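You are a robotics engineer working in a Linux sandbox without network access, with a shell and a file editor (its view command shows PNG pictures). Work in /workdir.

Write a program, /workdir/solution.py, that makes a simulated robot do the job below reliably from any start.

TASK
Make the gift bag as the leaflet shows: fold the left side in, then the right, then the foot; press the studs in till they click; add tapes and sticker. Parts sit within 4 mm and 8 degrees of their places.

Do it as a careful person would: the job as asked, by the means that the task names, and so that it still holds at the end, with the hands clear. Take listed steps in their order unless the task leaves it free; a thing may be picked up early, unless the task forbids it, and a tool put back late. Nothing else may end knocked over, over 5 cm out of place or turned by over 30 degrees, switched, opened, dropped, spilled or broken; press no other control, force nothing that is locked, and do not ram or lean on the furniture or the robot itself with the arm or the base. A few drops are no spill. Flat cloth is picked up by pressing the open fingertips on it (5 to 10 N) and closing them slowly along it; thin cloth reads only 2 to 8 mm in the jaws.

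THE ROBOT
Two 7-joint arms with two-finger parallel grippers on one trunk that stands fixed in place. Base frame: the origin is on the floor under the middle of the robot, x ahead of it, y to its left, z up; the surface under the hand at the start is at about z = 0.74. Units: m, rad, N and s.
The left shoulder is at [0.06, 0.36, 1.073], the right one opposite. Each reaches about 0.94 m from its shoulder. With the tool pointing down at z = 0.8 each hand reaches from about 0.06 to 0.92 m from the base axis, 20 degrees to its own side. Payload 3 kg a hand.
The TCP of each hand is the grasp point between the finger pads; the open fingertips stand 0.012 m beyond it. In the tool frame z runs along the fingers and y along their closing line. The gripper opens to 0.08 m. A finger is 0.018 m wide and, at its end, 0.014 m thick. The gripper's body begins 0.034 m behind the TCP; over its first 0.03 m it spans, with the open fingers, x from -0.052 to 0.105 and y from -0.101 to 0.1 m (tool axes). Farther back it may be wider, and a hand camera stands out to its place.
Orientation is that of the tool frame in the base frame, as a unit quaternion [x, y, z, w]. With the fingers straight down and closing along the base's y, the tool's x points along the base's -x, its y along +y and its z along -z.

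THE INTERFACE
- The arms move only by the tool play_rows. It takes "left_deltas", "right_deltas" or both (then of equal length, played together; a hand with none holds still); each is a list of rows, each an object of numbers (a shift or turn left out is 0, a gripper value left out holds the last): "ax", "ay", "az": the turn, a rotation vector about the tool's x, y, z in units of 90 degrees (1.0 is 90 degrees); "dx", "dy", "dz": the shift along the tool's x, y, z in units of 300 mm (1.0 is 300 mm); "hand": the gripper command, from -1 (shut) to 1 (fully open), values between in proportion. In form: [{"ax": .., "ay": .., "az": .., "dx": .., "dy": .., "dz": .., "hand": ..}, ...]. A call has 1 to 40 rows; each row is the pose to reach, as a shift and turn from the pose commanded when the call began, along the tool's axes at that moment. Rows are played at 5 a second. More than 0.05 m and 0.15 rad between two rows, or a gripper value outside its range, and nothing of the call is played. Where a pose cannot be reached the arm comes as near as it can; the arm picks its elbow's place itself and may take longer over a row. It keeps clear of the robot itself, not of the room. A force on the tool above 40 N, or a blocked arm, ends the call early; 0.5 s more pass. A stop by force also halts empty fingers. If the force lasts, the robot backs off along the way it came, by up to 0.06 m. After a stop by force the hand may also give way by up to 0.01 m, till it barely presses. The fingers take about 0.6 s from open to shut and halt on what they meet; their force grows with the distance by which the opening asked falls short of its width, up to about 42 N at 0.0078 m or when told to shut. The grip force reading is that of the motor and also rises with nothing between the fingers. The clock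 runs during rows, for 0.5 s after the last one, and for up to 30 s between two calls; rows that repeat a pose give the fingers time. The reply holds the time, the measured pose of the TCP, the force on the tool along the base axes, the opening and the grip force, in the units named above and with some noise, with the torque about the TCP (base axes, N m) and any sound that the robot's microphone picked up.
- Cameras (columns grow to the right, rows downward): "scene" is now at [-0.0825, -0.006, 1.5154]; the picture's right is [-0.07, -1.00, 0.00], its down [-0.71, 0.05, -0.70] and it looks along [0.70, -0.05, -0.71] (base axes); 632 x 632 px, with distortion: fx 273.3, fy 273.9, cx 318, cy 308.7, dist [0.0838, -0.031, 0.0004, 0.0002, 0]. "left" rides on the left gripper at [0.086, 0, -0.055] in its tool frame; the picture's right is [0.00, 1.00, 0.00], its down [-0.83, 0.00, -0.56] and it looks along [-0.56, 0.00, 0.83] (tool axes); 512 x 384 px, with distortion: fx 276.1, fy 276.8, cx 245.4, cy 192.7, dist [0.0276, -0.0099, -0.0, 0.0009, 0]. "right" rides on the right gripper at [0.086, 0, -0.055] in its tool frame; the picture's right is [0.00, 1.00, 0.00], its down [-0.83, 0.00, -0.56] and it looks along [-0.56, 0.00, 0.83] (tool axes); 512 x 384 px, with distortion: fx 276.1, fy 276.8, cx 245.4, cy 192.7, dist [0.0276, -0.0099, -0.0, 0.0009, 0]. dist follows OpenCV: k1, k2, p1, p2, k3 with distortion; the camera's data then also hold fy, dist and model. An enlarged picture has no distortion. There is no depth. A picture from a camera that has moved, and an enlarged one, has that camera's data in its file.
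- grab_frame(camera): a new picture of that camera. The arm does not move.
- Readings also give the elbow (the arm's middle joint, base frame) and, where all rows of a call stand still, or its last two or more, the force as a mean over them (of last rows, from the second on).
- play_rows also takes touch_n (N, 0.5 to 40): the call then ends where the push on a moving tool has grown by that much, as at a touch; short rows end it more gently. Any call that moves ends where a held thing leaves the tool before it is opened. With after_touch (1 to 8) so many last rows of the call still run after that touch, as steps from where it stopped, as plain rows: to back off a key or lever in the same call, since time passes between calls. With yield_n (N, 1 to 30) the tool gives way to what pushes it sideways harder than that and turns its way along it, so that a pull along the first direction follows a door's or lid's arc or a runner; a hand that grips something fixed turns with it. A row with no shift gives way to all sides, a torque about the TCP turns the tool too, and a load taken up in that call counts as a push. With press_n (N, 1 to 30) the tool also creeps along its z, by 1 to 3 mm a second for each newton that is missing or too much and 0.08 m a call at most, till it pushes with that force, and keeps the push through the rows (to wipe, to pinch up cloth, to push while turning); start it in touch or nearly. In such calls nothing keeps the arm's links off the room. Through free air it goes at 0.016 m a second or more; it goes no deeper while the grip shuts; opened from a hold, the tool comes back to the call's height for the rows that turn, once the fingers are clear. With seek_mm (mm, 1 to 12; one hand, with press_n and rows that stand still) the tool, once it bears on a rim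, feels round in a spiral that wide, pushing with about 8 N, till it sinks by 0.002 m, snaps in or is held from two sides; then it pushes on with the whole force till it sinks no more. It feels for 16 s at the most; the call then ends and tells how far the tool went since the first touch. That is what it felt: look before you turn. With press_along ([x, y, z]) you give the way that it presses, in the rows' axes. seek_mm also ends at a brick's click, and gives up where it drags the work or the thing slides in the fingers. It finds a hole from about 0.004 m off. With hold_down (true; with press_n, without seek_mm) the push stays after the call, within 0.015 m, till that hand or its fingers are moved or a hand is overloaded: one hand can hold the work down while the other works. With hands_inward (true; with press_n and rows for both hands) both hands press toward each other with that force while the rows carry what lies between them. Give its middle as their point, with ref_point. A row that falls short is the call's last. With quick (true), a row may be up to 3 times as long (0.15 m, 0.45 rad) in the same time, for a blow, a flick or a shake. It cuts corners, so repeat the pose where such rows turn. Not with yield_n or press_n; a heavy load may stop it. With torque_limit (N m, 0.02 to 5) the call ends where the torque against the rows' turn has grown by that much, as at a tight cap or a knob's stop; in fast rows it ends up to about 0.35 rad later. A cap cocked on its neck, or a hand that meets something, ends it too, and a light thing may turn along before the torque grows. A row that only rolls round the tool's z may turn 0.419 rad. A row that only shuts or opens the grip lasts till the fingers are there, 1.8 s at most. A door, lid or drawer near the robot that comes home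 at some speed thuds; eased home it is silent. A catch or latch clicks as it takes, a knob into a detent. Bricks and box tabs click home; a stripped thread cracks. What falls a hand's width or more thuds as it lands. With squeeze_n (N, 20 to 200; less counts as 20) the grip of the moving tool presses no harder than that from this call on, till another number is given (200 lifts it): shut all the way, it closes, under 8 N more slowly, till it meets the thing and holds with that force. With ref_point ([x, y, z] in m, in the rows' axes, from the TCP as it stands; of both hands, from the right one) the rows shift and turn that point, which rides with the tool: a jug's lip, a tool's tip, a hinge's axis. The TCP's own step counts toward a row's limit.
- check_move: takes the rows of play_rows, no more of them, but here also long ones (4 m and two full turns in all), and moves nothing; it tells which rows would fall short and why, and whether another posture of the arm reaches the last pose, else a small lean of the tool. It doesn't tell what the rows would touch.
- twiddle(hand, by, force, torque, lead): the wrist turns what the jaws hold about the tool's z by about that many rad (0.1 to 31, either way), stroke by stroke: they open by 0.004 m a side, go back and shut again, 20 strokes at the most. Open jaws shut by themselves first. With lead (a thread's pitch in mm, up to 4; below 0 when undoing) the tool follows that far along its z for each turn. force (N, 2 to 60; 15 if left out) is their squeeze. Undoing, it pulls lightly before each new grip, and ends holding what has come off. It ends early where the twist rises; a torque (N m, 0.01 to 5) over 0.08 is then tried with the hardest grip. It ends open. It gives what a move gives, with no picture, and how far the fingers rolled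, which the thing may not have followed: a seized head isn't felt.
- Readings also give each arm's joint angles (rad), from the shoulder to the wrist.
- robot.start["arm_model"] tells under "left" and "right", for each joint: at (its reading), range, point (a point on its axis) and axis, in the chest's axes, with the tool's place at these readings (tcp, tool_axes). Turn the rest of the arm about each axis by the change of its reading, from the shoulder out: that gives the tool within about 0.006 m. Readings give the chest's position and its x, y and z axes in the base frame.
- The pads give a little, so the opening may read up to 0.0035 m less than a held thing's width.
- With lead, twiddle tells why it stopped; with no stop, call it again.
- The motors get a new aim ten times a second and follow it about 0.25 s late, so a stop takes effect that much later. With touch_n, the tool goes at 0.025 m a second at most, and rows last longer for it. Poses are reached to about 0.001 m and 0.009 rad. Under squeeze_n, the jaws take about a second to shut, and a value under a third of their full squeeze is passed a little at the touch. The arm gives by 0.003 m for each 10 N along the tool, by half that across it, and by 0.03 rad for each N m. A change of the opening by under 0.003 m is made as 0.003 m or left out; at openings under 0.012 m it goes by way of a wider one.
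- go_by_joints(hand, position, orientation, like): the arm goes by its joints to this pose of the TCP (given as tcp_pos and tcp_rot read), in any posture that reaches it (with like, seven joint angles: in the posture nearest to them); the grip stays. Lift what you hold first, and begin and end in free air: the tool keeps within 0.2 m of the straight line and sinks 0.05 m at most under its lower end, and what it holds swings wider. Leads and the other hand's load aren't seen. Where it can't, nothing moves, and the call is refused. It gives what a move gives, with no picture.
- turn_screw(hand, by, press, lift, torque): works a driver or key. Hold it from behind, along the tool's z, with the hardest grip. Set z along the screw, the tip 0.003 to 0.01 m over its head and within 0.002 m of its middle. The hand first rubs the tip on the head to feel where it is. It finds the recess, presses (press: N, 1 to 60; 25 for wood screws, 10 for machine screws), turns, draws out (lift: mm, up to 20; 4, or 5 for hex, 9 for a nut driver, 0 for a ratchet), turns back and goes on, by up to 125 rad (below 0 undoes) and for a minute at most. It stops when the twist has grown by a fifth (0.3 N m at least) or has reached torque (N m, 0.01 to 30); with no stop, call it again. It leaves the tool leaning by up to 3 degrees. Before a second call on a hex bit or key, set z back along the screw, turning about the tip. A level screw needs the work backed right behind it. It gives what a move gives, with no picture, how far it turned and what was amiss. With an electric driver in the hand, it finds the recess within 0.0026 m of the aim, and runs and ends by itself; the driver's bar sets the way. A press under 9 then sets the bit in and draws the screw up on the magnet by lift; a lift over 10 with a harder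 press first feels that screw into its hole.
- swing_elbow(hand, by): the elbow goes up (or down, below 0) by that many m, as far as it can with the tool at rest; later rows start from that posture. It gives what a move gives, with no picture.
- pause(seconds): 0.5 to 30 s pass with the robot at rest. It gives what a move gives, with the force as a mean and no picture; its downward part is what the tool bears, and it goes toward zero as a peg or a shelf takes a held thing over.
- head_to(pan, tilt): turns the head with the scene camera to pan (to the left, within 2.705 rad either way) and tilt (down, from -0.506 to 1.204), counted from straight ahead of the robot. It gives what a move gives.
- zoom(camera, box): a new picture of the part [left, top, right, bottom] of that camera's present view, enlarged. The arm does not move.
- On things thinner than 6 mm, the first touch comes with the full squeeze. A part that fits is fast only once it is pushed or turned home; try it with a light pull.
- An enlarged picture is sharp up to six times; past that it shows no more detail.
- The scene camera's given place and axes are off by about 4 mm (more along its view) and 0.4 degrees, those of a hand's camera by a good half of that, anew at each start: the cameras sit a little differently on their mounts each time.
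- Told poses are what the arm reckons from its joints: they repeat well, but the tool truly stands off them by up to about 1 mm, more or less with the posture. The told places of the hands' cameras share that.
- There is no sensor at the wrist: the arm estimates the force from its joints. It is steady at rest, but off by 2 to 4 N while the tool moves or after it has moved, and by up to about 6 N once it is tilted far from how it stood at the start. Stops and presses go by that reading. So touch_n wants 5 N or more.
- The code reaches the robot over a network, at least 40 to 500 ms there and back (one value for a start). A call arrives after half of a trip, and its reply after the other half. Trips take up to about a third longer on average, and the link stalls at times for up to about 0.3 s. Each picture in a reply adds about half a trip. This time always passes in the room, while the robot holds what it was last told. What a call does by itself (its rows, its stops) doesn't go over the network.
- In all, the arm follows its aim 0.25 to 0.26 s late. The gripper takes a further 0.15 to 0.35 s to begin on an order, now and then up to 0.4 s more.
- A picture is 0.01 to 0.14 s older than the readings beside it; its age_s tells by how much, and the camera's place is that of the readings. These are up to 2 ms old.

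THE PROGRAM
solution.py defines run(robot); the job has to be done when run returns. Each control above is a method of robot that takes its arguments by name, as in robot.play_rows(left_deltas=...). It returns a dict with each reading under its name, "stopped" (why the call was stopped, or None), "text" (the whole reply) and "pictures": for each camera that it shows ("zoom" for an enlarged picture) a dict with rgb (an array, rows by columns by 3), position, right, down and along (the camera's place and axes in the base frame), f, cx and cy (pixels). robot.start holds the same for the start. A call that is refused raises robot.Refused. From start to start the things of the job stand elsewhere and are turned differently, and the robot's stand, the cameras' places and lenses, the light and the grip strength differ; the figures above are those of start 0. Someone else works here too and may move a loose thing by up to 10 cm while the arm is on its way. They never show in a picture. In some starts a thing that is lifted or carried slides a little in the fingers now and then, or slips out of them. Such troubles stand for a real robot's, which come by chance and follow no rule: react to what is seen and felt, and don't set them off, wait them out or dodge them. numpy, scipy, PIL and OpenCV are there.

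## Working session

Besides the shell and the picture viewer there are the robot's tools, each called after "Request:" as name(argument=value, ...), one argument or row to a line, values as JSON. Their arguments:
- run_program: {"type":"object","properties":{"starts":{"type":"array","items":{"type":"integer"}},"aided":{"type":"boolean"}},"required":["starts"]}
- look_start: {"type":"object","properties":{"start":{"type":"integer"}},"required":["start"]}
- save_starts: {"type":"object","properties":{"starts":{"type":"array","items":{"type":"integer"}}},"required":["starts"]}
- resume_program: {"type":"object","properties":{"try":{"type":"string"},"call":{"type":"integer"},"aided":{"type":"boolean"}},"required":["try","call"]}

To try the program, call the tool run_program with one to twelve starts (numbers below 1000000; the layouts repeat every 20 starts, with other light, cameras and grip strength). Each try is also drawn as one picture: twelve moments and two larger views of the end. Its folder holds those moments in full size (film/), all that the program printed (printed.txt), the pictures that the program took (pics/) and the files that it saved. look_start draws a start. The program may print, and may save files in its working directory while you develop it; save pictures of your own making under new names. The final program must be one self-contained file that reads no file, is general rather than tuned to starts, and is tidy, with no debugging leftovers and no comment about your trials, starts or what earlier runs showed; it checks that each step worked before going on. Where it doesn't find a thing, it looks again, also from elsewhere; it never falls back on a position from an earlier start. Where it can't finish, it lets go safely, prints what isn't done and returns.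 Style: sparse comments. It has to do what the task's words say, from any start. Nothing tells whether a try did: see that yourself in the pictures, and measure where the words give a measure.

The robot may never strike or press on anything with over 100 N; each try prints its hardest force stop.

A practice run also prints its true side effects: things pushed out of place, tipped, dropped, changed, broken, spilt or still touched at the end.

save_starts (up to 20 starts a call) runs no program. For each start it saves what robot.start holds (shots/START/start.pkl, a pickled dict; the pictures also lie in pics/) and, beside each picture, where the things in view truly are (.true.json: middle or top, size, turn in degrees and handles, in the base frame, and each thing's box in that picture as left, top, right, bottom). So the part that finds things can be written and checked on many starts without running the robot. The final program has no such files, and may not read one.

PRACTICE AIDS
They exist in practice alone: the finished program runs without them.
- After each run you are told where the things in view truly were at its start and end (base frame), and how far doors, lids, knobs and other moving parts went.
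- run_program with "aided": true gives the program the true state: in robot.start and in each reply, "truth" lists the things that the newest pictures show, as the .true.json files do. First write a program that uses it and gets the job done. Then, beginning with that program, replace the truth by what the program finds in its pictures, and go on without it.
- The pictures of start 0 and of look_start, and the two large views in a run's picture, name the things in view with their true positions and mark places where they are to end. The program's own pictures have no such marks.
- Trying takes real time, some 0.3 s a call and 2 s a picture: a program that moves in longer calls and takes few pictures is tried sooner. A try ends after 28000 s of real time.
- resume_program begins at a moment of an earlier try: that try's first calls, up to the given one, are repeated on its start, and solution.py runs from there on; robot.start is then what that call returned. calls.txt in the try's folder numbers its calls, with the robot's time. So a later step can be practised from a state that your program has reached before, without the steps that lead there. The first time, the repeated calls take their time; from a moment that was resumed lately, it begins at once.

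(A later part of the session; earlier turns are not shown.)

```bash
cd /workdir && cat src/35_parts.py src/40_arm.py src/50_table.py
```

```text
# ---------------------------------------------------------------- the other things on the table

RACK_TOP = 0.045
# Colour, and the box in the thing's own axes: tilt, low corner and high corner.
FIXTURES = {"leaflet": ("foreign", rad(-30), (-0.21, 0, 0), (0.21, 0, 0.305)),
            "stud holder": ("wood", 0.0, (-0.018, -0.07, 0), (0.018, 0.07, 0.016)),
            "tape holder": ("foreign", 0.0, (-0.025, -0.095, 0), (0.025, 0.095, RACK_TOP))}


def find_fixture(view, name, table_z, last=None):
    """The thing's box, or None. It is sought near its last place if it has one."""
    colour, tilt, low, high = FIXTURES[name]
    solid = Box(Pose(np.zeros(3), turn(X * tilt)), low, high).points()
    centre, span = (WORK_AREA.mean(0), 0.6) if last is None else (last.pose.at, 0.14)
    centre, yaw, swing = np.r_[centre[:2], table_z], -np.pi / 2, np.pi / 2
    for _ in range(2):
        score, pose = view.find(getattr(view, colour), [solid], centre, yaw, span, swing, 0.002)
        centre, yaw, span, swing = pose.at, wrap(azimuth(pose.axes[:, 0]), -np.pi / 2), 0.05, 0.3
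    return Box(Pose(centre, pose.axes @ turn(X * tilt)), low, high) if score > 0.08 else None


def find_table(view, table_z):
    """The outline of the table's top, as far as it is in view."""
    bare = ((view.foreign < 0.4) & (view.light > 0.45) & ~view.hidden).astype(np.uint8)
    patches = blobs(cv2.morphologyEx(bare, cv2.MORPH_OPEN, disc(9)), 1500)
    if not patches:
        raise Trouble("the table isn't in view")
    hull = cv2.convexHull(np.vstack([patch for patch in patches if len(patch) > 0.2 * len(patches[0])]).astype(np.float32))
    outline = view.meet(view.rays(cv2.approxPolyDP(hull, 2.0, True)[:, 0]), table_z)
    # The near edge's face has the top's colour.
    return outline + X * 0.012 * (outline[:, :1] < outline[:, 0].min() + 0.08)


def find_label(view, label, centre, yaw, span, cell):
    """Looks for a tape or the sticker lying level. Gives the score and its pose."""
    _, colour, length, width, _ = label
    solid = np.array(list(product((-length / 2, length / 2), (-width / 2, width / 2), [0.0])))
    return view.find(getattr(view, colour), [solid], centre, yaw, span, 0.25, cell)


class Stud:
    """The middle of a stud's head, and its axis from the pin to the top."""

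    PROFILE = np.array([(0.9, -9.0), (1.6, -8.0), (6.8, -5.0), (7.0, -4.5), (7.0, 2.5), (6.5, 3.7), (5.2, 4.5), (0, 5.0)]) / 1000

    def __init__(self, centre, axis=Z):
        self.centre, self.axis = np.array(centre, float), unit(axis)
        self.tilt = np.arccos(np.clip(self.axis[2], -1, 1))

    def extent(self, directions):
        """How far it reaches from the head's middle in each direction."""
        along = (directions @ self.axis)[..., None]
        return (self.PROFILE[:, 0] * np.sqrt(np.maximum(1 - along ** 2, 0)) + self.PROFILE[:, 1] * along).max(-1)

    def points(self):
        return self.centre + 0.007 * np.array([heading(a) + Z * h for a in np.arange(8) * np.pi / 4 for h in (-0.7, 0.7)])


def gold_patches(view, level, least):
    """Patches of gold that cover at least that share of a stud, each with its place on a level."""
    found = []
    for patch in blobs(cv2.morphologyEx((view.gold > 0.5).astype(np.uint8) * ~view.hidden, cv2.MORPH_CLOSE, disc(3)), 6):
        place = view.meet(view.rays(patch.mean(0)), level)[0]
        if least < len(patch) / (np.pi * (0.007 * view.scale(place)) ** 2) < 4:
            found.append((place, patch))
    return found


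def stud_outline(view, near, screens):
    """The normals of planes through the camera that graze a stud, save where one of the boxes screens it."""
    patches = [item for item in gold_patches(view, near[2], 0.3) if apart(item[0], near) < 0.02]
    if not patches:
        return NO_POINTS
    place, patch = min(patches, key=lambda item: apart(item[0], near))
    ways = np.array([heading(a)[:2] for a in np.arange(48) * np.pi / 24])
    steps = np.linspace(-0.001, 0.003, 41) * view.scale(place)
    lines = patch[np.argmax(patch @ ways.T, axis=0)][:, None] + ways[:, None] * steps[:, None]
    # Its wall mirrors the table, so the edge lies where the last of the yellow fades.
    yellow = view.sample(view.warm + 0.6 * view.green, lines)
    yellow = yellow - yellow[:, -6:].mean(1, keepdims=True) > 0.17
    rim = lines[np.arange(len(ways)), len(steps) - 1 - np.argmax(yellow[:, ::-1], axis=1)]
    rays = view.rays(rim)
    good = yellow.any(1) & view.shows(lines[:, -1])
    for box in screens:
        good &= ~box.blocks(view.eye.at, view.eye.at + rays * (view.eye.local(place)[2] - 0.006), 0.0015)
    planes = np.cross(view.rays(rim + ways[:, ::-1] * (-1, 1)), rays)[good]
    return planes / np.linalg.norm(planes, axis=1, keepdims=True)


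def crispness(view, point, radius):
    """How much fine detail the view shows round a point."""
    scale, grey = view.scale(point), np.log(view.rgb[..., 0] + view.rgb[..., 1] + 30)
    detail = cv2.GaussianBlur(grey, (0, 0), 0.0003 * scale) - cv2.GaussianBlur(grey, (0, 0), 0.0006 * scale)
    spots = np.array([[heading(a)[:2] * r for a in np.arange(40) * np.pi / 20] for r in np.sqrt(np.linspace(0.02, 1, 12))])
    return view.sample(detail, view.project(point) + spots * radius * scale).std()


def fit_stud(views, near, screens):
    """Fits a stud to its silhouettes in close views from different sides. Gives it, or None."""
    outlines = [stud_outline(view, near, screens) for view in views]
    counts = [len(outline) for outline in outlines]
    if sorted(counts)[-2] < 24:
        return None
    normals = np.vstack(outlines)
    eyes = np.repeat([view.eye.at for view in views], counts, axis=0)
    sights = np.repeat([view.eye.axes[:, :2] for view in views], counts, axis=0)

    def stud(x, axes):
        return Stud(near + 0.02 * x[:3], axes @ (x[3], x[4], 0.5))

    def misses(x, axes):
        # The last numbers let each silhouette slide a little in its picture.
        trial, slides = stud(x, axes), 0.0005 * np.repeat(x[5:].reshape(-1, 2), counts, axis=0)
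        centres = trial.centre + np.einsum("nij,nj->ni", sights, slides)
        overlap = np.sum(normals * (centres - eyes), axis=1) + trial.extent(normals)
        return overlap / np.where(overlap > 0, 0.0005, 0.00025)

    fits = []
    for tilt, way in [(0, 0), (np.pi, 0)] + list(product(rad([35, 90, 135]), np.arange(6) * np.pi / 3)):
        axes, x = turn(heading(way) * tilt), np.zeros(5 + 2 * len(views))
        for width in (100.0, 1.5):
            x = solve(lambda x: misses(x, axes), x, width, 4)
        fits.append(((np.sum(np.minimum(misses(x, axes) ** 2, 4)) + x[5:] @ x[5:]) / len(normals), stud(x, axes)))
    misfit, best = min(fits, key=lambda fit: fit[0])
    if abs(best.axis[2]) > 0.7:
        # On end, the outline is nearly the same both ways up; only a pin shows sharp edges on the top.
        top = best.centre + 0.007 * np.sign(best.axis[2]) * best.axis
        inverted = np.mean([crispness(view, top, 0.0026) for view, count in zip(views, counts) if count >= 24]) > 0.045
        misfit, best = min((fit for fit in fits if (fit[1].axis[2] < 0) == inverted), key=lambda fit: fit[0], default=(9.0, None))
    return best if misfit < 1.2 else None


# ---------------------------------------------------------------- the robot

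TIP = 0.012
WIDE = 0.08
REST_JOINTS = (0.1, -0.59, -0.38, 2.52, -0.22, 1.18, -0.13)


def pointing(yaw=0.0, pitch=0.0, roll=0.0):
    """Tool axes with the fingers down. At no yaw the camera is on the robot's side; pitch raises it."""
    return turn(Z * yaw) @ np.diag([-1.0, 1.0, -1.0]) @ turn(Y * pitch) @ turn(X * roll)


def placing(point, axes, target):
    """The pose that brings a point of the tool to a target."""
    return Pose(target - axes @ np.asarray(point, float), axes)


def hand_boxes(pose, width):
    """The fingers (the first four boxes), the body, the camera and the wrist."""
    fingers = [((-half, side * width / 2, near), (half, side * (width / 2 + thick), far)) for side in (-1, 1)
               for half, thick, near, far in ((0.009, 0.014, -0.012, TIP), (0.011, 0.027, -0.034, -0.012))]
    body = [((-0.033, -0.102, -0.11), (0.033, 0.102, -0.034)), ((-0.052, -0.102, -0.11), (0.0, 0.102, -0.044)),
            ((0.0, -0.035, -0.11), (0.106, 0.035, -0.034)), ((-0.06, -0.06, -0.26), (0.06, 0.06, -0.11))]
    return [Box(pose, low, high) for low, high in fingers + body]


def surface(boxes, spacing=0.012):
    return np.vstack([box.points(spacing) for box in boxes])


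def between(start, way, step):
    """Poses along straight legs, at most `step` apart."""
    poses = []
    for a, b in zip([start] + way, way):
        twist = a.turn_to(b)
        count = int(max(np.linalg.norm(b.at - a.at) / step, np.linalg.norm(twist) / min(0.14, 20 * step)) + 0.999) or 1
        poses += [Pose(a.at + (b.at - a.at) * k / count, a.axes @ turn(twist * k / count)) for k in range(1, count + 1)]
    return poses


class Arm:
    def __init__(self, rig, side, sign):
        self.rig, self.side, self.sign = rig, side, sign
        self.shoulder = np.array([0.06, 0.36 * sign, 1.073])
        self.rest = Pose((0.42, 0.48 * sign, 1.1), pointing())
        self.aim = self.pose

    def read(self, name):
        return self.rig.readings[f"{self.side}_{name}"]

    @property
    def pose(self):
        return Pose(self.read("tcp_pos"), Rotation.from_quat(self.read("tcp_rot")).as_matrix())

    @property
    def width(self):
        return self.read("width")

    @property
    def load(self):
        return self.read("contact_force")[2]

    def links(self):
        """Points round the upper arm and round the forearm."""
        ball = 0.085 * np.array([unit(corner) for corner in product((-1, 0, 1), repeat=3)])
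        joints = self.shoulder, np.array(self.read("elbow")), self.pose.world(-0.207 * Z)
        return [np.vstack([a + ball, b + ball]) for a, b in zip(joints, joints[1:])]

    def settle(self):
        """Brings the elbow of a resting arm back over its shoulder, out of the head's view."""
        if np.abs(np.subtract(self.read("joint angles"), REST_JOINTS)).max() > 0.45:
            self.rig.call("go_by_joints", hand=self.side, position=self.rest.at.tolist(),
                          orientation=Rotation.from_matrix(self.rest.axes).as_quat().tolist(), like=list(REST_JOINTS))
            self.aim = self.pose

    def yaw(self, pose):
        """The hand's turn about the vertical, within the range that its wrist has."""
        _, _, z, w = Rotation.from_matrix(pose.axes @ pointing().T).as_quat()
        return wrap(2 * np.arctan2(z, w), -1.22 * self.sign)

    def span(self, pose):
        x, y, z = pose.local(self.shoulder)
        return np.hypot(np.hypot(x, y) - 0.088, z + 0.207)

    def slack(self, pose):
        """How far the wrist is from the limits of its reach; from the near one, also with the hand lifted."""
        return min(0.715 - self.span(pose), self.span(pose) - 0.185, self.span(pose + Z * 0.1) - 0.185)

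    def can_turn(self, pose):
        return -3.45 < self.sign * (self.yaw(pose) - azimuth(pose.world(-0.207 * Z) - self.shoulder)) < 1.9

    def row(self, pose, width):
        numbers = np.r_[self.aim.local(pose.at) / 0.3, self.aim.turn_to(pose) / (np.pi / 2)]
        row = dict(zip(("dx", "dy", "dz", "ax", "ay", "az"), numbers.tolist()))
        return row if width is None else {**row, "hand": float(2 * width / WIDE - 1)}

    def move(self, *way, step=0.045, width=None, **options):
        self.rig.play({self: list(way)}, step, {self: width}, **options)

    def grip(self, width):
        self.move(self.aim, width=width)

    def lift(self, back=Z):
        self.move(self.aim + back * 0.015, self.aim + back * 0.05, step=0.012)

    def press(self, touch, force):
        """Comes down to a pose in which the tool just touches, and bears on it with about that force."""
        self.move(touch + Z * 0.005, step=0.012)
        idle, depth = self.load, 0.0
        while self.load - idle < force - 2.0:
            if depth > 0.018:
                raise Trouble("the hand finds nothing to press on")
            depth += max(0.0002 * (force - max(self.load - idle, 0.0)), 0.0008)
            self.move(touch + Z * -depth, step=0.002)

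    def route(self, goal, cloud, low):
        """A way to a pose that keeps over the obstacles, and at least at height `low`."""
        start, yaws = self.aim, (self.yaw(self.aim), self.yaw(goal))
        if apart(start.at, goal.at) < 0.02 and np.linalg.norm(start.turn_to(goal)) < 0.1:
            return [goal]

        def room(poses):
            return min(clearance(hand_boxes(pose, self.width), cloud) for pose in poses)

        wanted = min(0.025, room([start, goal]) - 0.002)
        for top in low + np.array([0.0, 0.05, 0.1, 0.17, 0.27]):
            way = [pose + Z * max(top - pose.at[2], 0.0) for pose in (start, goal)]
            if abs(yaws[1] - yaws[0]) > 2.0:
                middle = Pose((way[0].at + way[1].at) / 2, pointing(np.mean(yaws)))
                way.insert(1, middle)
            if room(between(way[0], way[1:], 0.03)) >= wanted:
                break
        return way + [goal]


class Rig:
    """The robot's calls, with the latest readings and how the cameras sit."""

    def __init__(self, robot):
        self.robot, self.readings, self.clicks = robot, robot.start, 0
        self.arms = self.left, self.right = Arm(self, "left", 1), Arm(self, "right", -1)
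        self.mounts = {camera: np.zeros(6) for camera in ("left", "right", "scene")}
        self.tints, self.gaze = {}, None
        self.lenses = {camera: View(robot.start["pictures"][camera], camera, np.zeros(6)) for camera in self.mounts}

    def call(self, name, **arguments):
        try:
            reply = getattr(self.robot, name)(**arguments)
        except self.robot.Refused as refusal:
            raise Trouble(f"{name} was refused: {refusal}") from None
        if "left_tcp_pos" in reply:
            self.readings = reply
        self.clicks += any(line.startswith("heard") and ("snap" in line or "click" in line) for line in reply["text"].splitlines())
        return reply

    def play(self, ways, step, widths, **options):
        """Moves hands along their ways. A hand's width is one for all rows, or one for each."""
        tracks = {arm: between(arm.aim, way, step) for arm, way in ways.items()}
        length = max(map(len, tracks.values()))
        for first in range(0, length, 40):
            numbers = range(first, min(first + 40, length))
            rows = {f"{arm.side}_deltas": [arm.row(nth(track, k), nth(np.atleast_1d(widths.get(arm)), k)) for k in numbers]
                    for arm, track in tracks.items()}
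            stopped = self.call("play_rows", **rows, **options)["stopped"]
            for arm, track in tracks.items():
                arm.aim = arm.pose if stopped else nth(track, numbers[-1])
            if stopped:
                raise Trouble(f"the move stopped ({stopped})")

    def travel(self, goals, cloud, low, widths):
        """Takes hands through free air and checks that they got there."""
        for limit in (0.0015, 0.004):
            self.play({arm: arm.route(goal, cloud, low) for arm, goal in goals.items()}, 0.045, widths)
            goals = {arm: goal for arm, goal in goals.items()
                     if np.linalg.norm(arm.pose.at - goal.at) + 0.08 * np.linalg.norm(arm.pose.turn_to(goal)) > limit + 0.001}
            if not goals:
                return
            for arm in goals:
                arm.aim = arm.pose
        raise Trouble("a hand doesn't get to its place")

    def turn_head(self, gaze):
        if gaze != self.gaze:
            self.call("head_to", pan=gaze[0], tilt=gaze[1])
            self.gaze, self.lenses["scene"] = gaze, self.picture("scene")

    def picture(self, camera, around=None):
        """A new view, enlarged round some points if they are given. What the arms cover is hidden in it."""
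        if around is None:
            picture = self.call("grab_frame", camera=camera)["pictures"][camera]
        else:
            lens = self.lenses[camera]
            if camera != "scene":
                around = lens.told.world(CAMERA.local(getattr(self, camera).pose.local(around)))
            pixels, size = lens.project(around), np.array(lens.hidden.shape[::-1])
            half = size * np.clip(np.max(np.ptp(pixels, axis=0) / size), 0.17, 0.99) / 2
            middle = np.clip((pixels.min(0) + pixels.max(0)) / 2, half, size - half)
            picture = self.call("zoom", camera=camera, box=np.r_[middle - half, middle + half].astype(int).tolist())["pictures"]["zoom"]
        view = View(picture, camera, self.mounts[camera], self.tints.get(camera))
        self.tints.setdefault(camera, view.tint)
        boxes = [box for arm in self.arms for box in hand_boxes(arm.pose, arm.width)[:4 if arm.side == camera else None]]
        links = [link for arm in self.arms if arm.side != camera for link in arm.links()]
        view.hidden = view.cover([box.points(0.04) for box in boxes] + links, 4)
        return view


# ---------------------------------------------------------------- keeping track of the table

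GAZES = ((0.0, 0.9), (0.0, 0.75), (0.25, 0.9), (-0.25, 0.9))


class Workplace:
    """Knows where things lie, looks at them, and moves the hands among them."""

    def __init__(self, robot):
        self.rig = Rig(robot)
        self.left, self.right = self.rig.arms
        self.table_z, self.table, self.overview = TABLE_Z, None, None
        self.sheet, self.fixtures, self.studs = None, {}, []
        self.unsure_flap, self.held = None, None
        self.filled, self.carrying, self.flaws = [], {}, []

    def fixed(self):
        """Points on the fixtures, on the strips' free ends and on the wall behind the table."""
        boxes = list(self.fixtures.values())
        if "tape holder" in self.fixtures:
            boxes.append(Box(self.fixtures["tape holder"].pose, (-0.052, -0.08, RACK_TOP), (0.0, 0.08, RACK_TOP)))
        back = self.table[:, 0].max() + 0.01
        wall = Box(Pose(Z * self.table_z, np.eye(3)), (back, -0.7, 0.0), (back, 0.7, 0.45))
        return np.vstack([box.points(0.012) for box in boxes] + [wall.points(0.04)])

    def obstacles(self, but=None):
        studs = [Stud(place).points() for place in self.studs if but is None or apart(place, but) > 0.012]
        return np.vstack([self.fixed()] + studs)

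    def bag_boxes(self, sheet):
        frame = Pose(sheet.centre, np.c_[sheet.u, sheet.v, Z])
        return sheet.boxes() + [Box(frame, (u - 0.007, v - 0.007, 0), (u + 0.007, v + 0.007, 0.015)) for u, v in self.filled]

    def everything(self):
        if self.sheet is None:
            return NO_POINTS
        return np.vstack([self.obstacles(), surface(self.bag_boxes(self.sheet))])

    def travel(self, arm, goal, width=None, low=0.07):
        """Takes one hand to a pose while the other rests."""
        other = self.left if arm is self.right else self.right
        self.park([other])
        self.rig.travel({arm: goal}, self.everything(), self.table_z + low, {arm: width})

    def park(self, arms):
        goals = {arm: arm.rest for arm in arms if np.linalg.norm(arm.aim.at - arm.rest.at) > 0.005}
        if goals:
            low = self.table_z + (0.1 if self.sheet else 0.36)
            self.rig.travel(goals, self.everything(), low, {})
        for arm in goals:
            arm.settle()

    def picture(self, camera, around=None):
        """A view in which all that lies beyond the table is hidden."""
        view = self.rig.picture(camera, around)
        rows, columns = np.indices(view.hidden.shape)[:, ::4, ::4]
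        ground = view.meet(view.rays(np.dstack([columns, rows]).astype(float)), self.table_z)
        beyond = (depth_in(self.table, ground) < 0).reshape(rows.shape).astype(np.uint8)
        view.hidden |= cv2.resize(beyond, view.hidden.shape[::-1], interpolation=cv2.INTER_NEAREST) > 0
        return view

    def survey(self):
        """Parks the hands and maps the table with the head's camera."""
        self.park(self.rig.arms)
        for gaze in GAZES:
            self.rig.turn_head(gaze)
            view = self.overview = self.rig.picture("scene", WORK_AREA)
            self.table = find_table(view, self.table_z)
            view.hidden = view.hidden | ~view.cover([self.table], 1)
            if self.locate_sheet(view):
                break
        else:
            raise Trouble("the sheet isn't to be seen")
        unseen = view.hidden
        view.hidden = unseen | view.cover(self.sheet.faces(), 2)
        for name in FIXTURES:
            box = find_fixture(view, name, self.table_z, self.fixtures.get(name))
            if box:
                self.fixtures[name] = box
                view.hidden |= view.cover([box.points()], 1)
        view.hidden = unseen
        self.studs = []
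        self.note_studs(view, 0.3)
        if len(self.studs) + len(self.filled) < len(STUD_PLACES):
            near_holder = list(product(self.sheet.centre[0] + np.array([-0.15, 0.15]), (-0.2, 0.48), [self.table_z]))
            self.note_studs(self.picture("scene", np.array(near_holder)), 0.15)

    def locate_sheet(self, view):
        if self.sheet is None:
            anywhere = [Sheet([*WORK_AREA.mean(0)[:2], self.table_z + 0.001, yaw, *OPEN_ANGLES]) for yaw in (-np.pi / 2, np.pi / 2)]
            searches = [(anywhere, 0.5, np.pi / 2)]
        else:
            flap = self.unsure_flap
            states = [self.sheet] if flap is None else [self.sheet.bent(flap, a) for a in (OPEN_ANGLES[flap], 1.8, 2.55, 3.05)]
            searches = [(states, 0.13, 0.56), (states, 0.45, 1.2)]
        for guesses, span, swing in searches:
            sheet, share = find_sheet(view, guesses, span, swing)
            if self.unsure_flap is not None:
                sheet, share = fit_sheet([view], read_angle([view], sheet, self.unsure_flap))
            if share > 0.4:
                self.sheet = sheet
                return True
        return False

    def note_studs(self, view, least):
        """Adds the loose studs that a view shows."""
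        printed = [box for name, box in self.fixtures.items() if name != "tape holder"]
        for place, _ in gold_patches(view, self.table_z + 0.009, least):
            known = self.studs + [self.sheet.at(u, v) for u, v in self.filled]
            if (depth_in(self.table, place) > 0 and all(apart(place, spot) > 0.015 for spot in known)
                    and not any(box.blocks(view.eye.at, place[None], -0.002 * (box.low[1] < 0))[0] for box in printed)):
                self.studs.append(place)

    def viewpoint(self, arm, target, distance, yaw, taken=()):
        """A free pose near that yaw from which the hand's camera has the target in its middle, or None."""
        cloud = self.everything()
        for change, pitch, factor in sorted(product((0, -0.25, 0.25, -0.5, 0.5), (0, -0.2, 0.2, -0.4), (1.0, 1.2)),
                                            key=lambda option: abs(option[0]) + abs(option[1]) + option[2]):
            pose = placing(CAMERA.world(Z * distance * factor), pointing(yaw + change, pitch), target)
            if (arm.slack(pose) > 0.02 and arm.can_turn(pose) and clearance(hand_boxes(pose, WIDE), cloud) > 0.02
                    and all(abs(wrap(yaw + change - other)) > 0.6 for other in taken)):
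                return pose
        return None

    def viewpoints(self, arm, target, distance, yaws, width=None):
        """Takes a hand in turn to each side of a target that it can get to."""
        taken = []
        for yaw in yaws:
            pose = self.viewpoint(arm, target, distance, yaw, taken)
            if pose is not None:
                self.travel(arm, pose, width)
                taken.append(arm.yaw(pose))
                yield pose

    def looks(self, arm, *arguments, **options):
        return (self.picture(arm.side) for _ in self.viewpoints(arm, *arguments, **options))

    def calibrate(self):
        """Finds how the three cameras sit and how high the table is, by looking at the sheet from all sides."""
        self.survey()
        sheet = self.sheet
        views = [self.picture("scene", np.vstack(sheet.faces()) + 0.2 * (np.vstack(sheet.faces()) - sheet.centre))]
        for arm in self.rig.arms:
            views += self.looks(arm, sheet.centre, 0.3, arm.sign * np.array([-1.2, 0.0, 1.2]), width=WIDE)
        mounts, sheet, shares = fit_mounts(views, sheet)
        if len(mounts) < 3 or min(shares) < 0.45:
            raise Trouble("the views of the sheet don't agree")
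        self.rig.mounts, self.sheet, self.table_z = mounts, sheet, sheet.centre[2] - 0.001

    def refit(self, views, reaches=(0.012, 0.005, 0.0025)):
        """Corrects the sheet's place from close views."""
        sheet, share = fit_sheet(views, self.sheet, reaches)
        if share < 0.45:
            raise Trouble("the sheet isn't where it was")
        self.sheet = sheet

    def confirm_sheet(self, arm):
        seen, share = fit_sheet([self.picture(arm.side)], self.sheet, (0.005, 0.0025))
        if share < 0.45 or apart(seen.centre, self.sheet.centre) > 0.006:
            raise Trouble("the sheet has moved")

    def free_shift(self, cloud, sheets, hands, supports, clutter=NO_POINTS):
        """The shortest shift of the sheet that leaves room for a step. Gives it, its cost, and the room as things are.

        The step takes the sheet through `sheets` and the arms through `hands` (arm, pose, width); `supports` must stay on the table.
        """
        crowd = np.vstack([cloud, clutter])
        own, swept = self.bag_boxes(self.sheet), [box for sheet in sheets for box in self.bag_boxes(sheet)]
        tools = [box for _, pose, width in hands for box in hand_boxes(pose, width)]

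        def room(shift, floor):
            margin = min([depth_in(self.table, supports + shift).min() - 0.01] + [arm.slack(pose + shift) for arm, pose, _ in hands])
            for boxes, points in ((swept, crowd - shift), (tools, cloud - shift)):
                for box in boxes:
                    if margin < floor:
                        return margin
                    margin = min(margin, box.gap(points))
            return margin

        best, least = np.zeros(3), np.inf
        snug = min(clearance(own, cloud), 0.004) - 0.001
        for shift in sorted((X * x + Y * y for x, y in product(np.arange(-20, 21) / 100, np.arange(-30, 31) / 100)), key=np.linalg.norm):
            length = np.linalg.norm(shift)
            if length > least:
                break
            cost = length + 12 * max(0.022 - room(shift, 0.022 - (least - length) / 12), 0.0)
            if cost < least and all(clearance(own, cloud - shift * part) >= snug for part in (0.15, 0.3, 0.5, 0.75)):
                best, least = shift, cost
        return best, least, room(np.zeros(3), -1.0)

    def drag(self, shift):
        """Slides the sheet along the table under shut fingertips."""
        layers = 0.0013 * np.sum(self.sheet.angles > 2.0)
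        touch = placing(Z * TIP, pointing(), self.sheet.at(0, -0.005, layers))
        arm = max((arm for arm in self.rig.arms if arm not in self.carrying),
                  key=lambda arm: min(arm.slack(touch), arm.slack(touch + shift)))
        self.travel(arm, touch + Z * 0.09, 0.0)
        self.refit([self.picture(arm.side)])
        arm.press(touch, 15.0)
        arm.move(arm.aim + shift * 1.08, step=0.012)
        arm.lift()
        self.sheet = self.sheet.moved(self.sheet.centre + shift, self.sheet.yaw)
        self.survey()
```

```bash
cd /workdir && cat src/55_loose.py src/60_fold.py src/70_studs.py
```

```text
# ---------------------------------------------------------------- loose studs

STUD_WIDTH, HOLD_WIDTH = 0.024, 0.05
LEAN = rad(35)
LOW_EDGE, HIGH_EDGE = (-0.009, 0, TIP), (0.009, 0, TIP)
RESTING_TILTS = rad([0, 33, -33, 92, -92, 180])


class Tidier(Workplace):
    def examine(self, near):
        """Looks closely at a stud from two sides or more."""
        self.studs = [place for place in self.studs if apart(place, near) > 0.012] + [near]
        views, places, screens = [], [], self.sheet.boxes()[:3] + list(self.fixtures.values())
        for _ in self.viewpoints(self.left, near, 0.19, (0.0, -1.3, 1.3, -2.5), STUD_WIDTH):
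            view = self.picture("left", square(near, 0.04))
            found = [place for place, _ in gold_patches(view, near[2], 0.4) if apart(place, near) < 0.035]
            if found:
                views, places = views[-2:] + [view], places[-2:] + [min(found, key=lambda place: apart(place, near))]
                near = self.studs[-1] = crossing([view.eye.at for view in views], places, near)
                stud = fit_stud(views, near, screens) if len(views) > 1 else None
                if stud:
                    self.studs[-1] = stud.centre
                    return self.at_rest(stud)
            elif depth_in(self.table, near) < 0 or clearance(screens, near[None]) > 0.04:
                break
        self.studs.pop()
        raise Trouble("the stud isn't to be seen there")

    def at_rest(self, stud):
        """Rounds a stud's tilt and height to those at which it can lie on a level."""
        tilt = min(RESTING_TILTS, key=lambda tilt: abs(tilt - stud.tilt))
        if abs(tilt - stud.tilt) > rad(13) or self.way_off_flap(stud).any():
            return stud
        stud = Stud(stud.centre, Z * np.cos(tilt) + heading(azimuth(stud.axis)) * np.sin(tilt))
        floor = self.table_z + 0.001 * (depth_in(self.sheet.faces()[3], stud.centre) > 0)
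        rise = stud.centre[2] - stud.extent(-Z) - floor
        return Stud(stud.centre - Z * rise * (abs(rise) < 0.0025), stud.axis)

    def way_off_flap(self, stud):
        """The shift that slides a stud off the nearest free edge of an open flap; zero if it is on none."""
        for box, angle in zip(self.sheet.boxes(), self.sheet.angles):
            spot = box.pose.local(stud.centre)
            if angle < 1.0 and 0.002 < spot[2] < 0.012 and np.all((spot > box.low) & (spot < box.high) | (Z > 0)):
                ways = [(box.high[0] + 0.012 - spot[0]) * X, (box.high[1] + 0.012 - spot[1]) * Y, (box.low[1] - 0.012 - spot[1]) * Y]
                return box.pose.axes @ min(ways, key=np.linalg.norm)
        return np.zeros(3)

    def grasp_plan(self, stud, clutter=NO_POINTS):
        """The best pose in which to take a stud by its head, and the room that it leaves."""
        if abs(stud.axis[2]) > 0.999:
            yaws = [(yaw, 0.0005 * abs(yaw)) for yaw in np.arange(-30, 13) * np.pi / 24]
        else:
            yaws = [(azimuth(-stud.axis), 0.0), (azimuth(stud.axis), 0.005)]
        cloud = np.vstack([self.obstacles(but=stud.centre), surface(self.sheet.boxes()[:3], 0.006), clutter])
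        cloud = cloud[(cloud[:, 2] > stud.centre[2] - 0.003) & (np.linalg.norm(cloud - stud.centre, axis=1) < 0.25)]
        # The wrist turns a stud farthest that is held off the middle, and an inverted one only if taken with the camera low.
        best_across, best_pitch = -0.0025 * (stud.tilt > rad(20)), rad(-15) * (stud.tilt > rad(150))
        options = []
        for (yaw, penalty), pitch, across in product(yaws, rad([0, -8, 8, -15, 15, -24, 24]), (-0.004, -0.0025, 0, 0.0025, 0.004)):
            below = stud.extent(-Z) - 0.0005 - (0.009 + np.sign(pitch) * across) * abs(np.sin(pitch))
            depth = max(0.008, TIP - below / np.cos(pitch))
            penalty += 0.02 * abs(pitch - best_pitch) + 0.6 * abs(across - best_across) + (depth - 0.008)
            options.append((penalty, placing((across, 0, depth), pointing(yaw, pitch), stud.centre)))
        best, least = None, np.inf
        for penalty, pose in sorted(options, key=lambda option: option[0]):
            if penalty < least and self.left.can_turn(pose):
                room = min(self.left.slack(pose), *(clearance(hand_boxes(pose + pose.axes[:, 2] * -lift, STUD_WIDTH), cloud)
                                                    for lift in (0.0, 0.02)))
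                cost = penalty + np.interp(room, (-1.0, 0.002, 0.008), (4.0, 0.005, 0.0))
                if cost < least:
                    best, least = (pose, room), cost
        if best is None:
            raise Trouble("the hand can't turn to the stud")
        return best

    def pick(self, stud):
        """Takes a stud. One on a flap may be caught in it, so it is slid off while the other hand holds the sheet."""
        arm, (pose, room) = self.left, self.grasp_plan(stud)
        if room < 0.001 and self.free_from_sheet(stud, pose):
            stud = self.examine(stud.centre)
            pose, room = self.grasp_plan(stud)
        way_off = self.way_off_flap(stud)
        hold = placing(LOW_EDGE, pointing(-np.pi / 2, LEAN), self.sheet.centre - Y * 0.055)
        steadied = way_off.any() and stud.centre[1] > self.sheet.centre[1] + 0.08 and self.right.slack(hold) > 0
        back = -pose.axes[:, 2]
        self.travel(arm, pose + back * 0.055, STUD_WIDTH, 0.06)
        view = self.picture("left")
        if not any(apart(place, stud.centre) < 0.005 for place, _ in gold_patches(view, stud.centre[2], 0.3)):
            raise Trouble("the stud has gone")
        if steadied:
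            self.rig.travel({self.right: hold + Z * 0.03}, self.everything(), self.table_z + 0.1, {self.right: HOLD_WIDTH})
            self.right.press(hold, 14.0)
        arm.move(pose + back * 0.015, step=0.02)
        idle = arm.load
        arm.move(pose, step=0.006)
        if arm.load - idle > 9.0:
            raise Trouble("the fingers bear on something beside the stud")
        arm.grip(0.0)
        self.studs = [place for place in self.studs if apart(place, stud.centre) > 0.012]
        self.held = Stud(pose.local(stud.centre) * (1, 0, 1), stud.axis @ pose.axes * (1, 0, 1))
        if steadied:
            arm.move(pose + way_off, step=0.004)
        arm.lift(back)
        if steadied:
            self.right.lift()
        if not self.holds_stud():
            raise Trouble("the fingers missed the stud")

    def holds_stud(self):
        if not 0.008 < self.left.width < 0.018:
            self.held = None
        return self.held is not None

    def free_from_sheet(self, stud, pose):
        """Drags the sheet off a stud that it crowds. Tells whether it did."""
        if depth_in(self.sheet.faces()[3], stud.centre) > -0.02 or stud.centre[2] > self.table_z + 0.013:
            return False
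        column = np.vstack([stud.centre + 0.02 * heading(k) + Z * h for k in np.arange(12) * np.pi / 6 for h in np.arange(5) / 100])
        shift, _, room = self.free_shift(self.obstacles(), [self.sheet], [], self.sheet.points(3, 0.5 * Sheet.PANEL), column)
        if room > 0.005 or not shift.any():
            return False
        self.drag(shift)
        return True

    def righting_pitch(self):
        """The tool's pitch at which the held stud stands upright."""
        return wrap(np.arctan2(self.held.axis[0], -self.held.axis[2]), rad(30))

    def set_aside(self, righting=True):
        """Sets the held stud firmly down on a free spot, as near to upright as the wrist can bring it. Gives the spot."""
        arm, held = self.left, self.held
        pitches = [pitch for pitch in self.righting_pitch() - RESTING_TILTS if righting and rad(-33) < pitch < rad(75)]
        pitch = min(pitches[0], rad(52)) if pitches else 0.0
        axes = pointing(np.pi / 2 if pitch > rad(26) else 0.0, pitch)
        height = self.table_z + Stud(Z, axes @ held.axis).extent(-Z) - 0.0017
        cloud, holder = self.everything(), self.fixtures.get("stud holder")
        remote = max(self.sheet.centre[1] + 0.3, holder.pose.at[1] + 0.07 if holder else 0.0)

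        def cost(spot):
            pose = placing(held.centre, axes, spot)
            room = min(np.hypot(*(cloud - spot)[:, :2].T).min() - 0.035, depth_in(self.table, spot) - 0.08, arm.slack(pose) - 0.03,
                       clearance(hand_boxes(pose, STUD_WIDTH), cloud))
            return apart(spot, arm.aim.at) + 30 * max(0.015 - room, 0.0) + 3 * max(remote - spot[1], 0.0) + (not arm.can_turn(pose))

        spot = min((np.array([x, y, height]) for x, y in product(np.arange(0.36, 0.8, 0.02), np.arange(0.1, 0.45, 0.02))), key=cost)
        pose = placing(held.centre, axes, spot)
        self.travel(arm, pose + Z * 0.035, low=0.05)
        arm.move(pose + Z * 0.008, step=0.012)
        arm.move(pose, step=0.002)
        arm.grip(STUD_WIDTH)
        self.held = None
        arm.lift()
        self.studs.append(spot + Z * 0.002)
        return self.studs[-1]

    def make_room(self, needs):
        """Clears studs away and drags the sheet till `needs()`, the last arguments of free_shift, are met."""
        for _ in range(10):
            crowding = [place for place in self.studs if max(depth_in(face, place) for face in self.sheet.faces()) > -0.02]
            crowding.sort(key=lambda place: apart(place, self.sheet.centre))
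            if not crowding:
                shift, cost, room = self.free_shift(self.obstacles(), *needs())
                if room > 0.01:
                    return
                if self.studs and cost > self.free_shift(self.fixed(), *needs())[1] + 0.08:
                    crowding = sorted(self.studs, key=lambda place: -self.free_shift(
                        np.vstack([self.fixed(), Stud(place).points()]), *needs())[1])
                elif np.linalg.norm(shift) > 0.008:
                    self.drag(shift)
                elif room > 0.002:
                    return
                else:
                    break
            if crowding:
                self.pick(self.examine(crowding[0]))
                self.set_aside()
                self.survey()
        raise Trouble("there is no room round the sheet")


# ---------------------------------------------------------------- folding

# The fingertip's way round a fold line: degrees and distance.
SIDE_SWEEP = ((8, 0.105), (10, 0.082), (25, 0.078), (45, 0.075), (70, 0.065), (90, 0.055), (110, 0.045), (130, 0.035), (145, 0.03))
FOOT_SWEEP = ((13, 0.055), (20, 0.036), (40, 0.034), (70, 0.032), (90, 0.03), (110, 0.028), (130, 0.025), (145, 0.024))
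# For each flap: where the other hand holds, where along the fold line the fingers go, their opening, and how far inside the line they crease.
FOLDS = (((0.06, 0.02, 0.0), (0.0, -0.03), 0.05, 0.004),
         ((-0.055, -0.03, 0.001), (0.0, 0.02), 0.05, 0.0035),
         ((0.01, 0.02, 0.002), (-0.02, 0.0), 0.03, 0.0037))
FOLDED = rad([160, 160, 154])


class Folder(Tidier):
    def turn_plan(self, corner, angle):
        """Pushing a side flap's edge near a corner swings the sheet round a point on its far side."""
        sheet = self.sheet
        pivot = sheet.centre - 0.115 * unit(sheet.at(0.145 * corner[0], HALF_V * corner[1]) - sheet.centre)
        start = sheet.at(0.145 * corner[0], (HALF_V + 0.012) * corner[1], 0.008)
        angles = np.linspace(-0.05 * np.sign(angle), angle, 2 + int(abs(angle) / 0.12))
        fingers = [placing(Z * TIP, pointing(), pivot + turn(Z * a) @ (start - pivot)) for a in angles]
        sheets = [sheet.moved(pivot + turn(Z * a) @ (sheet.centre - pivot), sheet.yaw + a) for a in np.linspace(0, angle, 4)]
        arm = max(self.rig.arms, key=lambda arm: min(map(arm.slack, fingers)))
        supports = np.array([state.centre + 0.04 * heading(k * np.pi / 2) for state in sheets for k in range(4)])
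        return sheets, [(arm, pose, 0.0) for pose in fingers], supports

    def square_up(self):
        """Turns the open sheet till its foot faces the robot."""
        for _ in range(14):
            error = wrap(-np.pi / 2 - self.sheet.yaw)
            if abs(error) < rad(8):
                return
            angle = np.clip(error, -0.62, 0.62)
            corner = min(((side, -side * np.sign(angle)) for side in (-1, 1)),
                         key=lambda corner: self.free_shift(self.fixed(), *self.turn_plan(corner, angle))[1])
            self.make_room(lambda: self.turn_plan(corner, angle))
            sheets, hands, _ = self.turn_plan(corner, angle)
            arm, fingers = hands[0][0], [pose for _, pose, _ in hands]
            self.travel(arm, fingers[0] + Z * 0.1, 0.0)
            arm.move(fingers[0] + Z * 0.03)
            arm.move(*fingers, step=0.012)
            arm.move(fingers[-2], fingers[-2] + Z * 0.08, step=0.02)
            self.sheet = sheets[-1]
            self.survey()
        raise Trouble("the sheet won't turn")

    def fold_plan(self, flap):
        """The holding and the folding arm, the pose in which the one holds, and the other's poses up to the crease."""
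        sheet = self.sheet
        spot, along, _, inset = FOLDS[flap]
        holder, folder = (self.left, self.right) if flap == RIGHT_FLAP else (self.right, self.left)
        hold = placing(LOW_EDGE, pointing(azimuth(-holder.sign * sheet.u), LEAN), sheet.at(*spot))
        hinge, out = sheet.hinge(flap)
        hinge = hinge + sheet.u * along[0] + sheet.v * along[1] + Z * 0.001
        axes = pointing(azimuth(out), LEAN)
        sweep = [placing(HIGH_EDGE, axes, hinge + distance * (out * np.cos(rad(angle)) + Z * np.sin(rad(angle))))
                 for angle, distance in (FOOT_SWEEP if flap == FOOT_FLAP else SIDE_SWEEP)]
        sweep += [placing(LOW_EDGE, axes, hinge - out * reach + Z * height) for reach, height in ((0.01, 0.0055), (inset, 0.0))]
        return holder, folder, hold, sweep

    def fold_needs(self, flap):
        holder, folder, hold, sweep = self.fold_plan(flap)
        hands = [(holder, hold, HOLD_WIDTH)] + [(folder, pose, FOLDS[flap][2]) for pose in sweep[:2] + sweep[-1:]]
        return [self.sheet], hands, self.sheet.points(3, 0.9 * Sheet.PANEL)

    def fold(self, flap):
        """One hand holds the panel while the other sweeps the flap over and creases it."""
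        self.make_room(lambda: self.fold_needs(flap))
        holder, folder, hold, sweep = self.fold_plan(flap)
        out = self.sheet.hinge(flap)[1]
        back = {holder: -holder.sign * self.sheet.u * 0.06 + Z * 0.11, folder: out * 0.01 + Z * 0.11}
        self.rig.travel({holder: hold + back[holder], folder: sweep[0] + back[folder]}, self.everything(), self.table_z + 0.13,
                        {holder: HOLD_WIDTH, folder: FOLDS[flap][2]})
        self.refit([self.picture(arm.side) for arm in (holder, folder)])
        _, _, hold, sweep = self.fold_plan(flap)
        holder.move(hold + Z * 0.02)
        holder.press(hold, 14.0)
        self.confirm_sheet(folder)
        self.unsure_flap = flap
        folder.move(sweep[0] + Z * 0.03)
        folder.move(*sweep[:-1], step=0.008)
        folder.press(sweep[-1], 25.0)
        self.rig.call("pause", seconds=1.0)
        self.sheet = self.sheet.bent(flap, rad(174))
        for arm, away in ((folder, out * 0.08), (holder, back[holder])):
            arm.move(arm.aim + Z * 0.02, step=0.01)
            arm.move(arm.aim + away * (1, 1, 0) + Z * 0.09)

    def is_folded(self, flap):
        """Looks at how a flap lies; at the foot, whose rise the head can't see, from the side."""
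        self.survey()
        if flap == FOOT_FLAP and self.sheet.angles[flap] > 0.85:
            views = list(self.looks(self.left, self.sheet.at(0, -0.06), 0.26, (-0.9, 0.9), width=WIDE))
            self.sheet = self.sheet.bent(flap, rad(166))
            self.refit(views)
            angle = foot_angle(views, self.sheet) if len(views) == 2 else None
            self.sheet = self.sheet.bent(flap, angle or rad(100))
        self.unsure_flap = None
        return self.sheet.angles[flap] > FOLDED[flap]


# ---------------------------------------------------------------- setting the studs

class StudSetter(Folder):
    def find_stud(self):
        """The place of a loose stud; where the head shows none, the hand's camera looks round."""
        if not self.studs:
            self.survey()
        for u, v in product((-0.25, 0.0, -0.42, 0.22), (0.0, 0.12)):
            if self.studs:
                break
            for view in self.looks(self.left, self.sheet.at(u, v), 0.32, (-1.3, 1.3), width=WIDE):
                self.note_studs(view, 0.2)
        if not self.studs:
            raise Trouble("no loose stud is to be seen")
        return min(self.studs, key=lambda place: apart(place, self.sheet.at(0, -0.09)))

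    def fetch_stud(self):
        """Ends with a stud held straight, pin down."""
        place = self.find_stud()
        for _ in range(7):
            self.pick(self.examine(place))
            if abs(self.righting_pitch()) < rad(7) and abs(self.left.aim.axes[2, 0]) < 0.05:
                return
            place = self.set_aside()
        raise Trouble("the stud won't stand upright")

    def stud_pose(self, place, head=(0, 0, 0.008)):
        """The pose in which a held stud's pin meets the socket."""
        return placing(head, pointing(self.sheet.yaw + np.pi / 2), self.sheet.at(*place, 0.0107))

    def stud_needs(self):
        hands = [(self.left, self.stud_pose(place), STUD_WIDTH) for place in STUD_PLACES]
        return [self.sheet], hands, self.sheet.points(3, 0.9 * Sheet.PANEL)

    def push_home(self, touch):
        """Pushes harder by steps till it clicks. Tells whether it did."""
        arm, clicks, depth = self.left, self.rig.clicks, 0.007
        arm.move(touch + Z * 0.014, step=0.012)
        arm.move(touch + Z * 0.003, step=0.003)
        idle = arm.load
        try:
            while self.rig.clicks == clicks and depth < 0.02 and arm.load - idle < 34:
                arm.move(touch + Z * -depth, step=0.002)
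                depth += 0.002
        except Trouble:
            pass
        arm.move(touch + Z * -0.001, step=0.004)
        return self.rig.clicks > clicks

    def set_stud(self, place):
        arm = self.left
        self.make_room(self.stud_needs)
        self.fetch_stud()
        self.travel(arm, self.stud_pose(place, self.held.centre) + Z * 0.05, low=0.06)
        view = self.picture("left")
        self.refit([view])
        if not self.holds_stud():
            raise Trouble("the stud slipped out")
        clicked = self.push_home(self.stud_pose(place, self.held.centre))
        arm.grip(STUD_WIDTH)
        self.held = None
        arm.lift()
        if not clicked:
            stud = self.examine(self.sheet.at(*place, 0.01))
            if apart(stud.centre, self.sheet.at(*place)) > 0.003 or stud.tilt > rad(12):
                raise Trouble("the stud missed its socket")
            top = placing(Z * TIP, pointing(), stud.centre + Z * 0.005)
            self.travel(arm, top + Z * 0.03, 0.0)
            clicked = self.push_home(top)
            arm.move(top + Z * 0.05)
            if not clicked:
                raise Trouble("the stud doesn't click")
            self.studs.pop()
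        self.filled.append(place)
```

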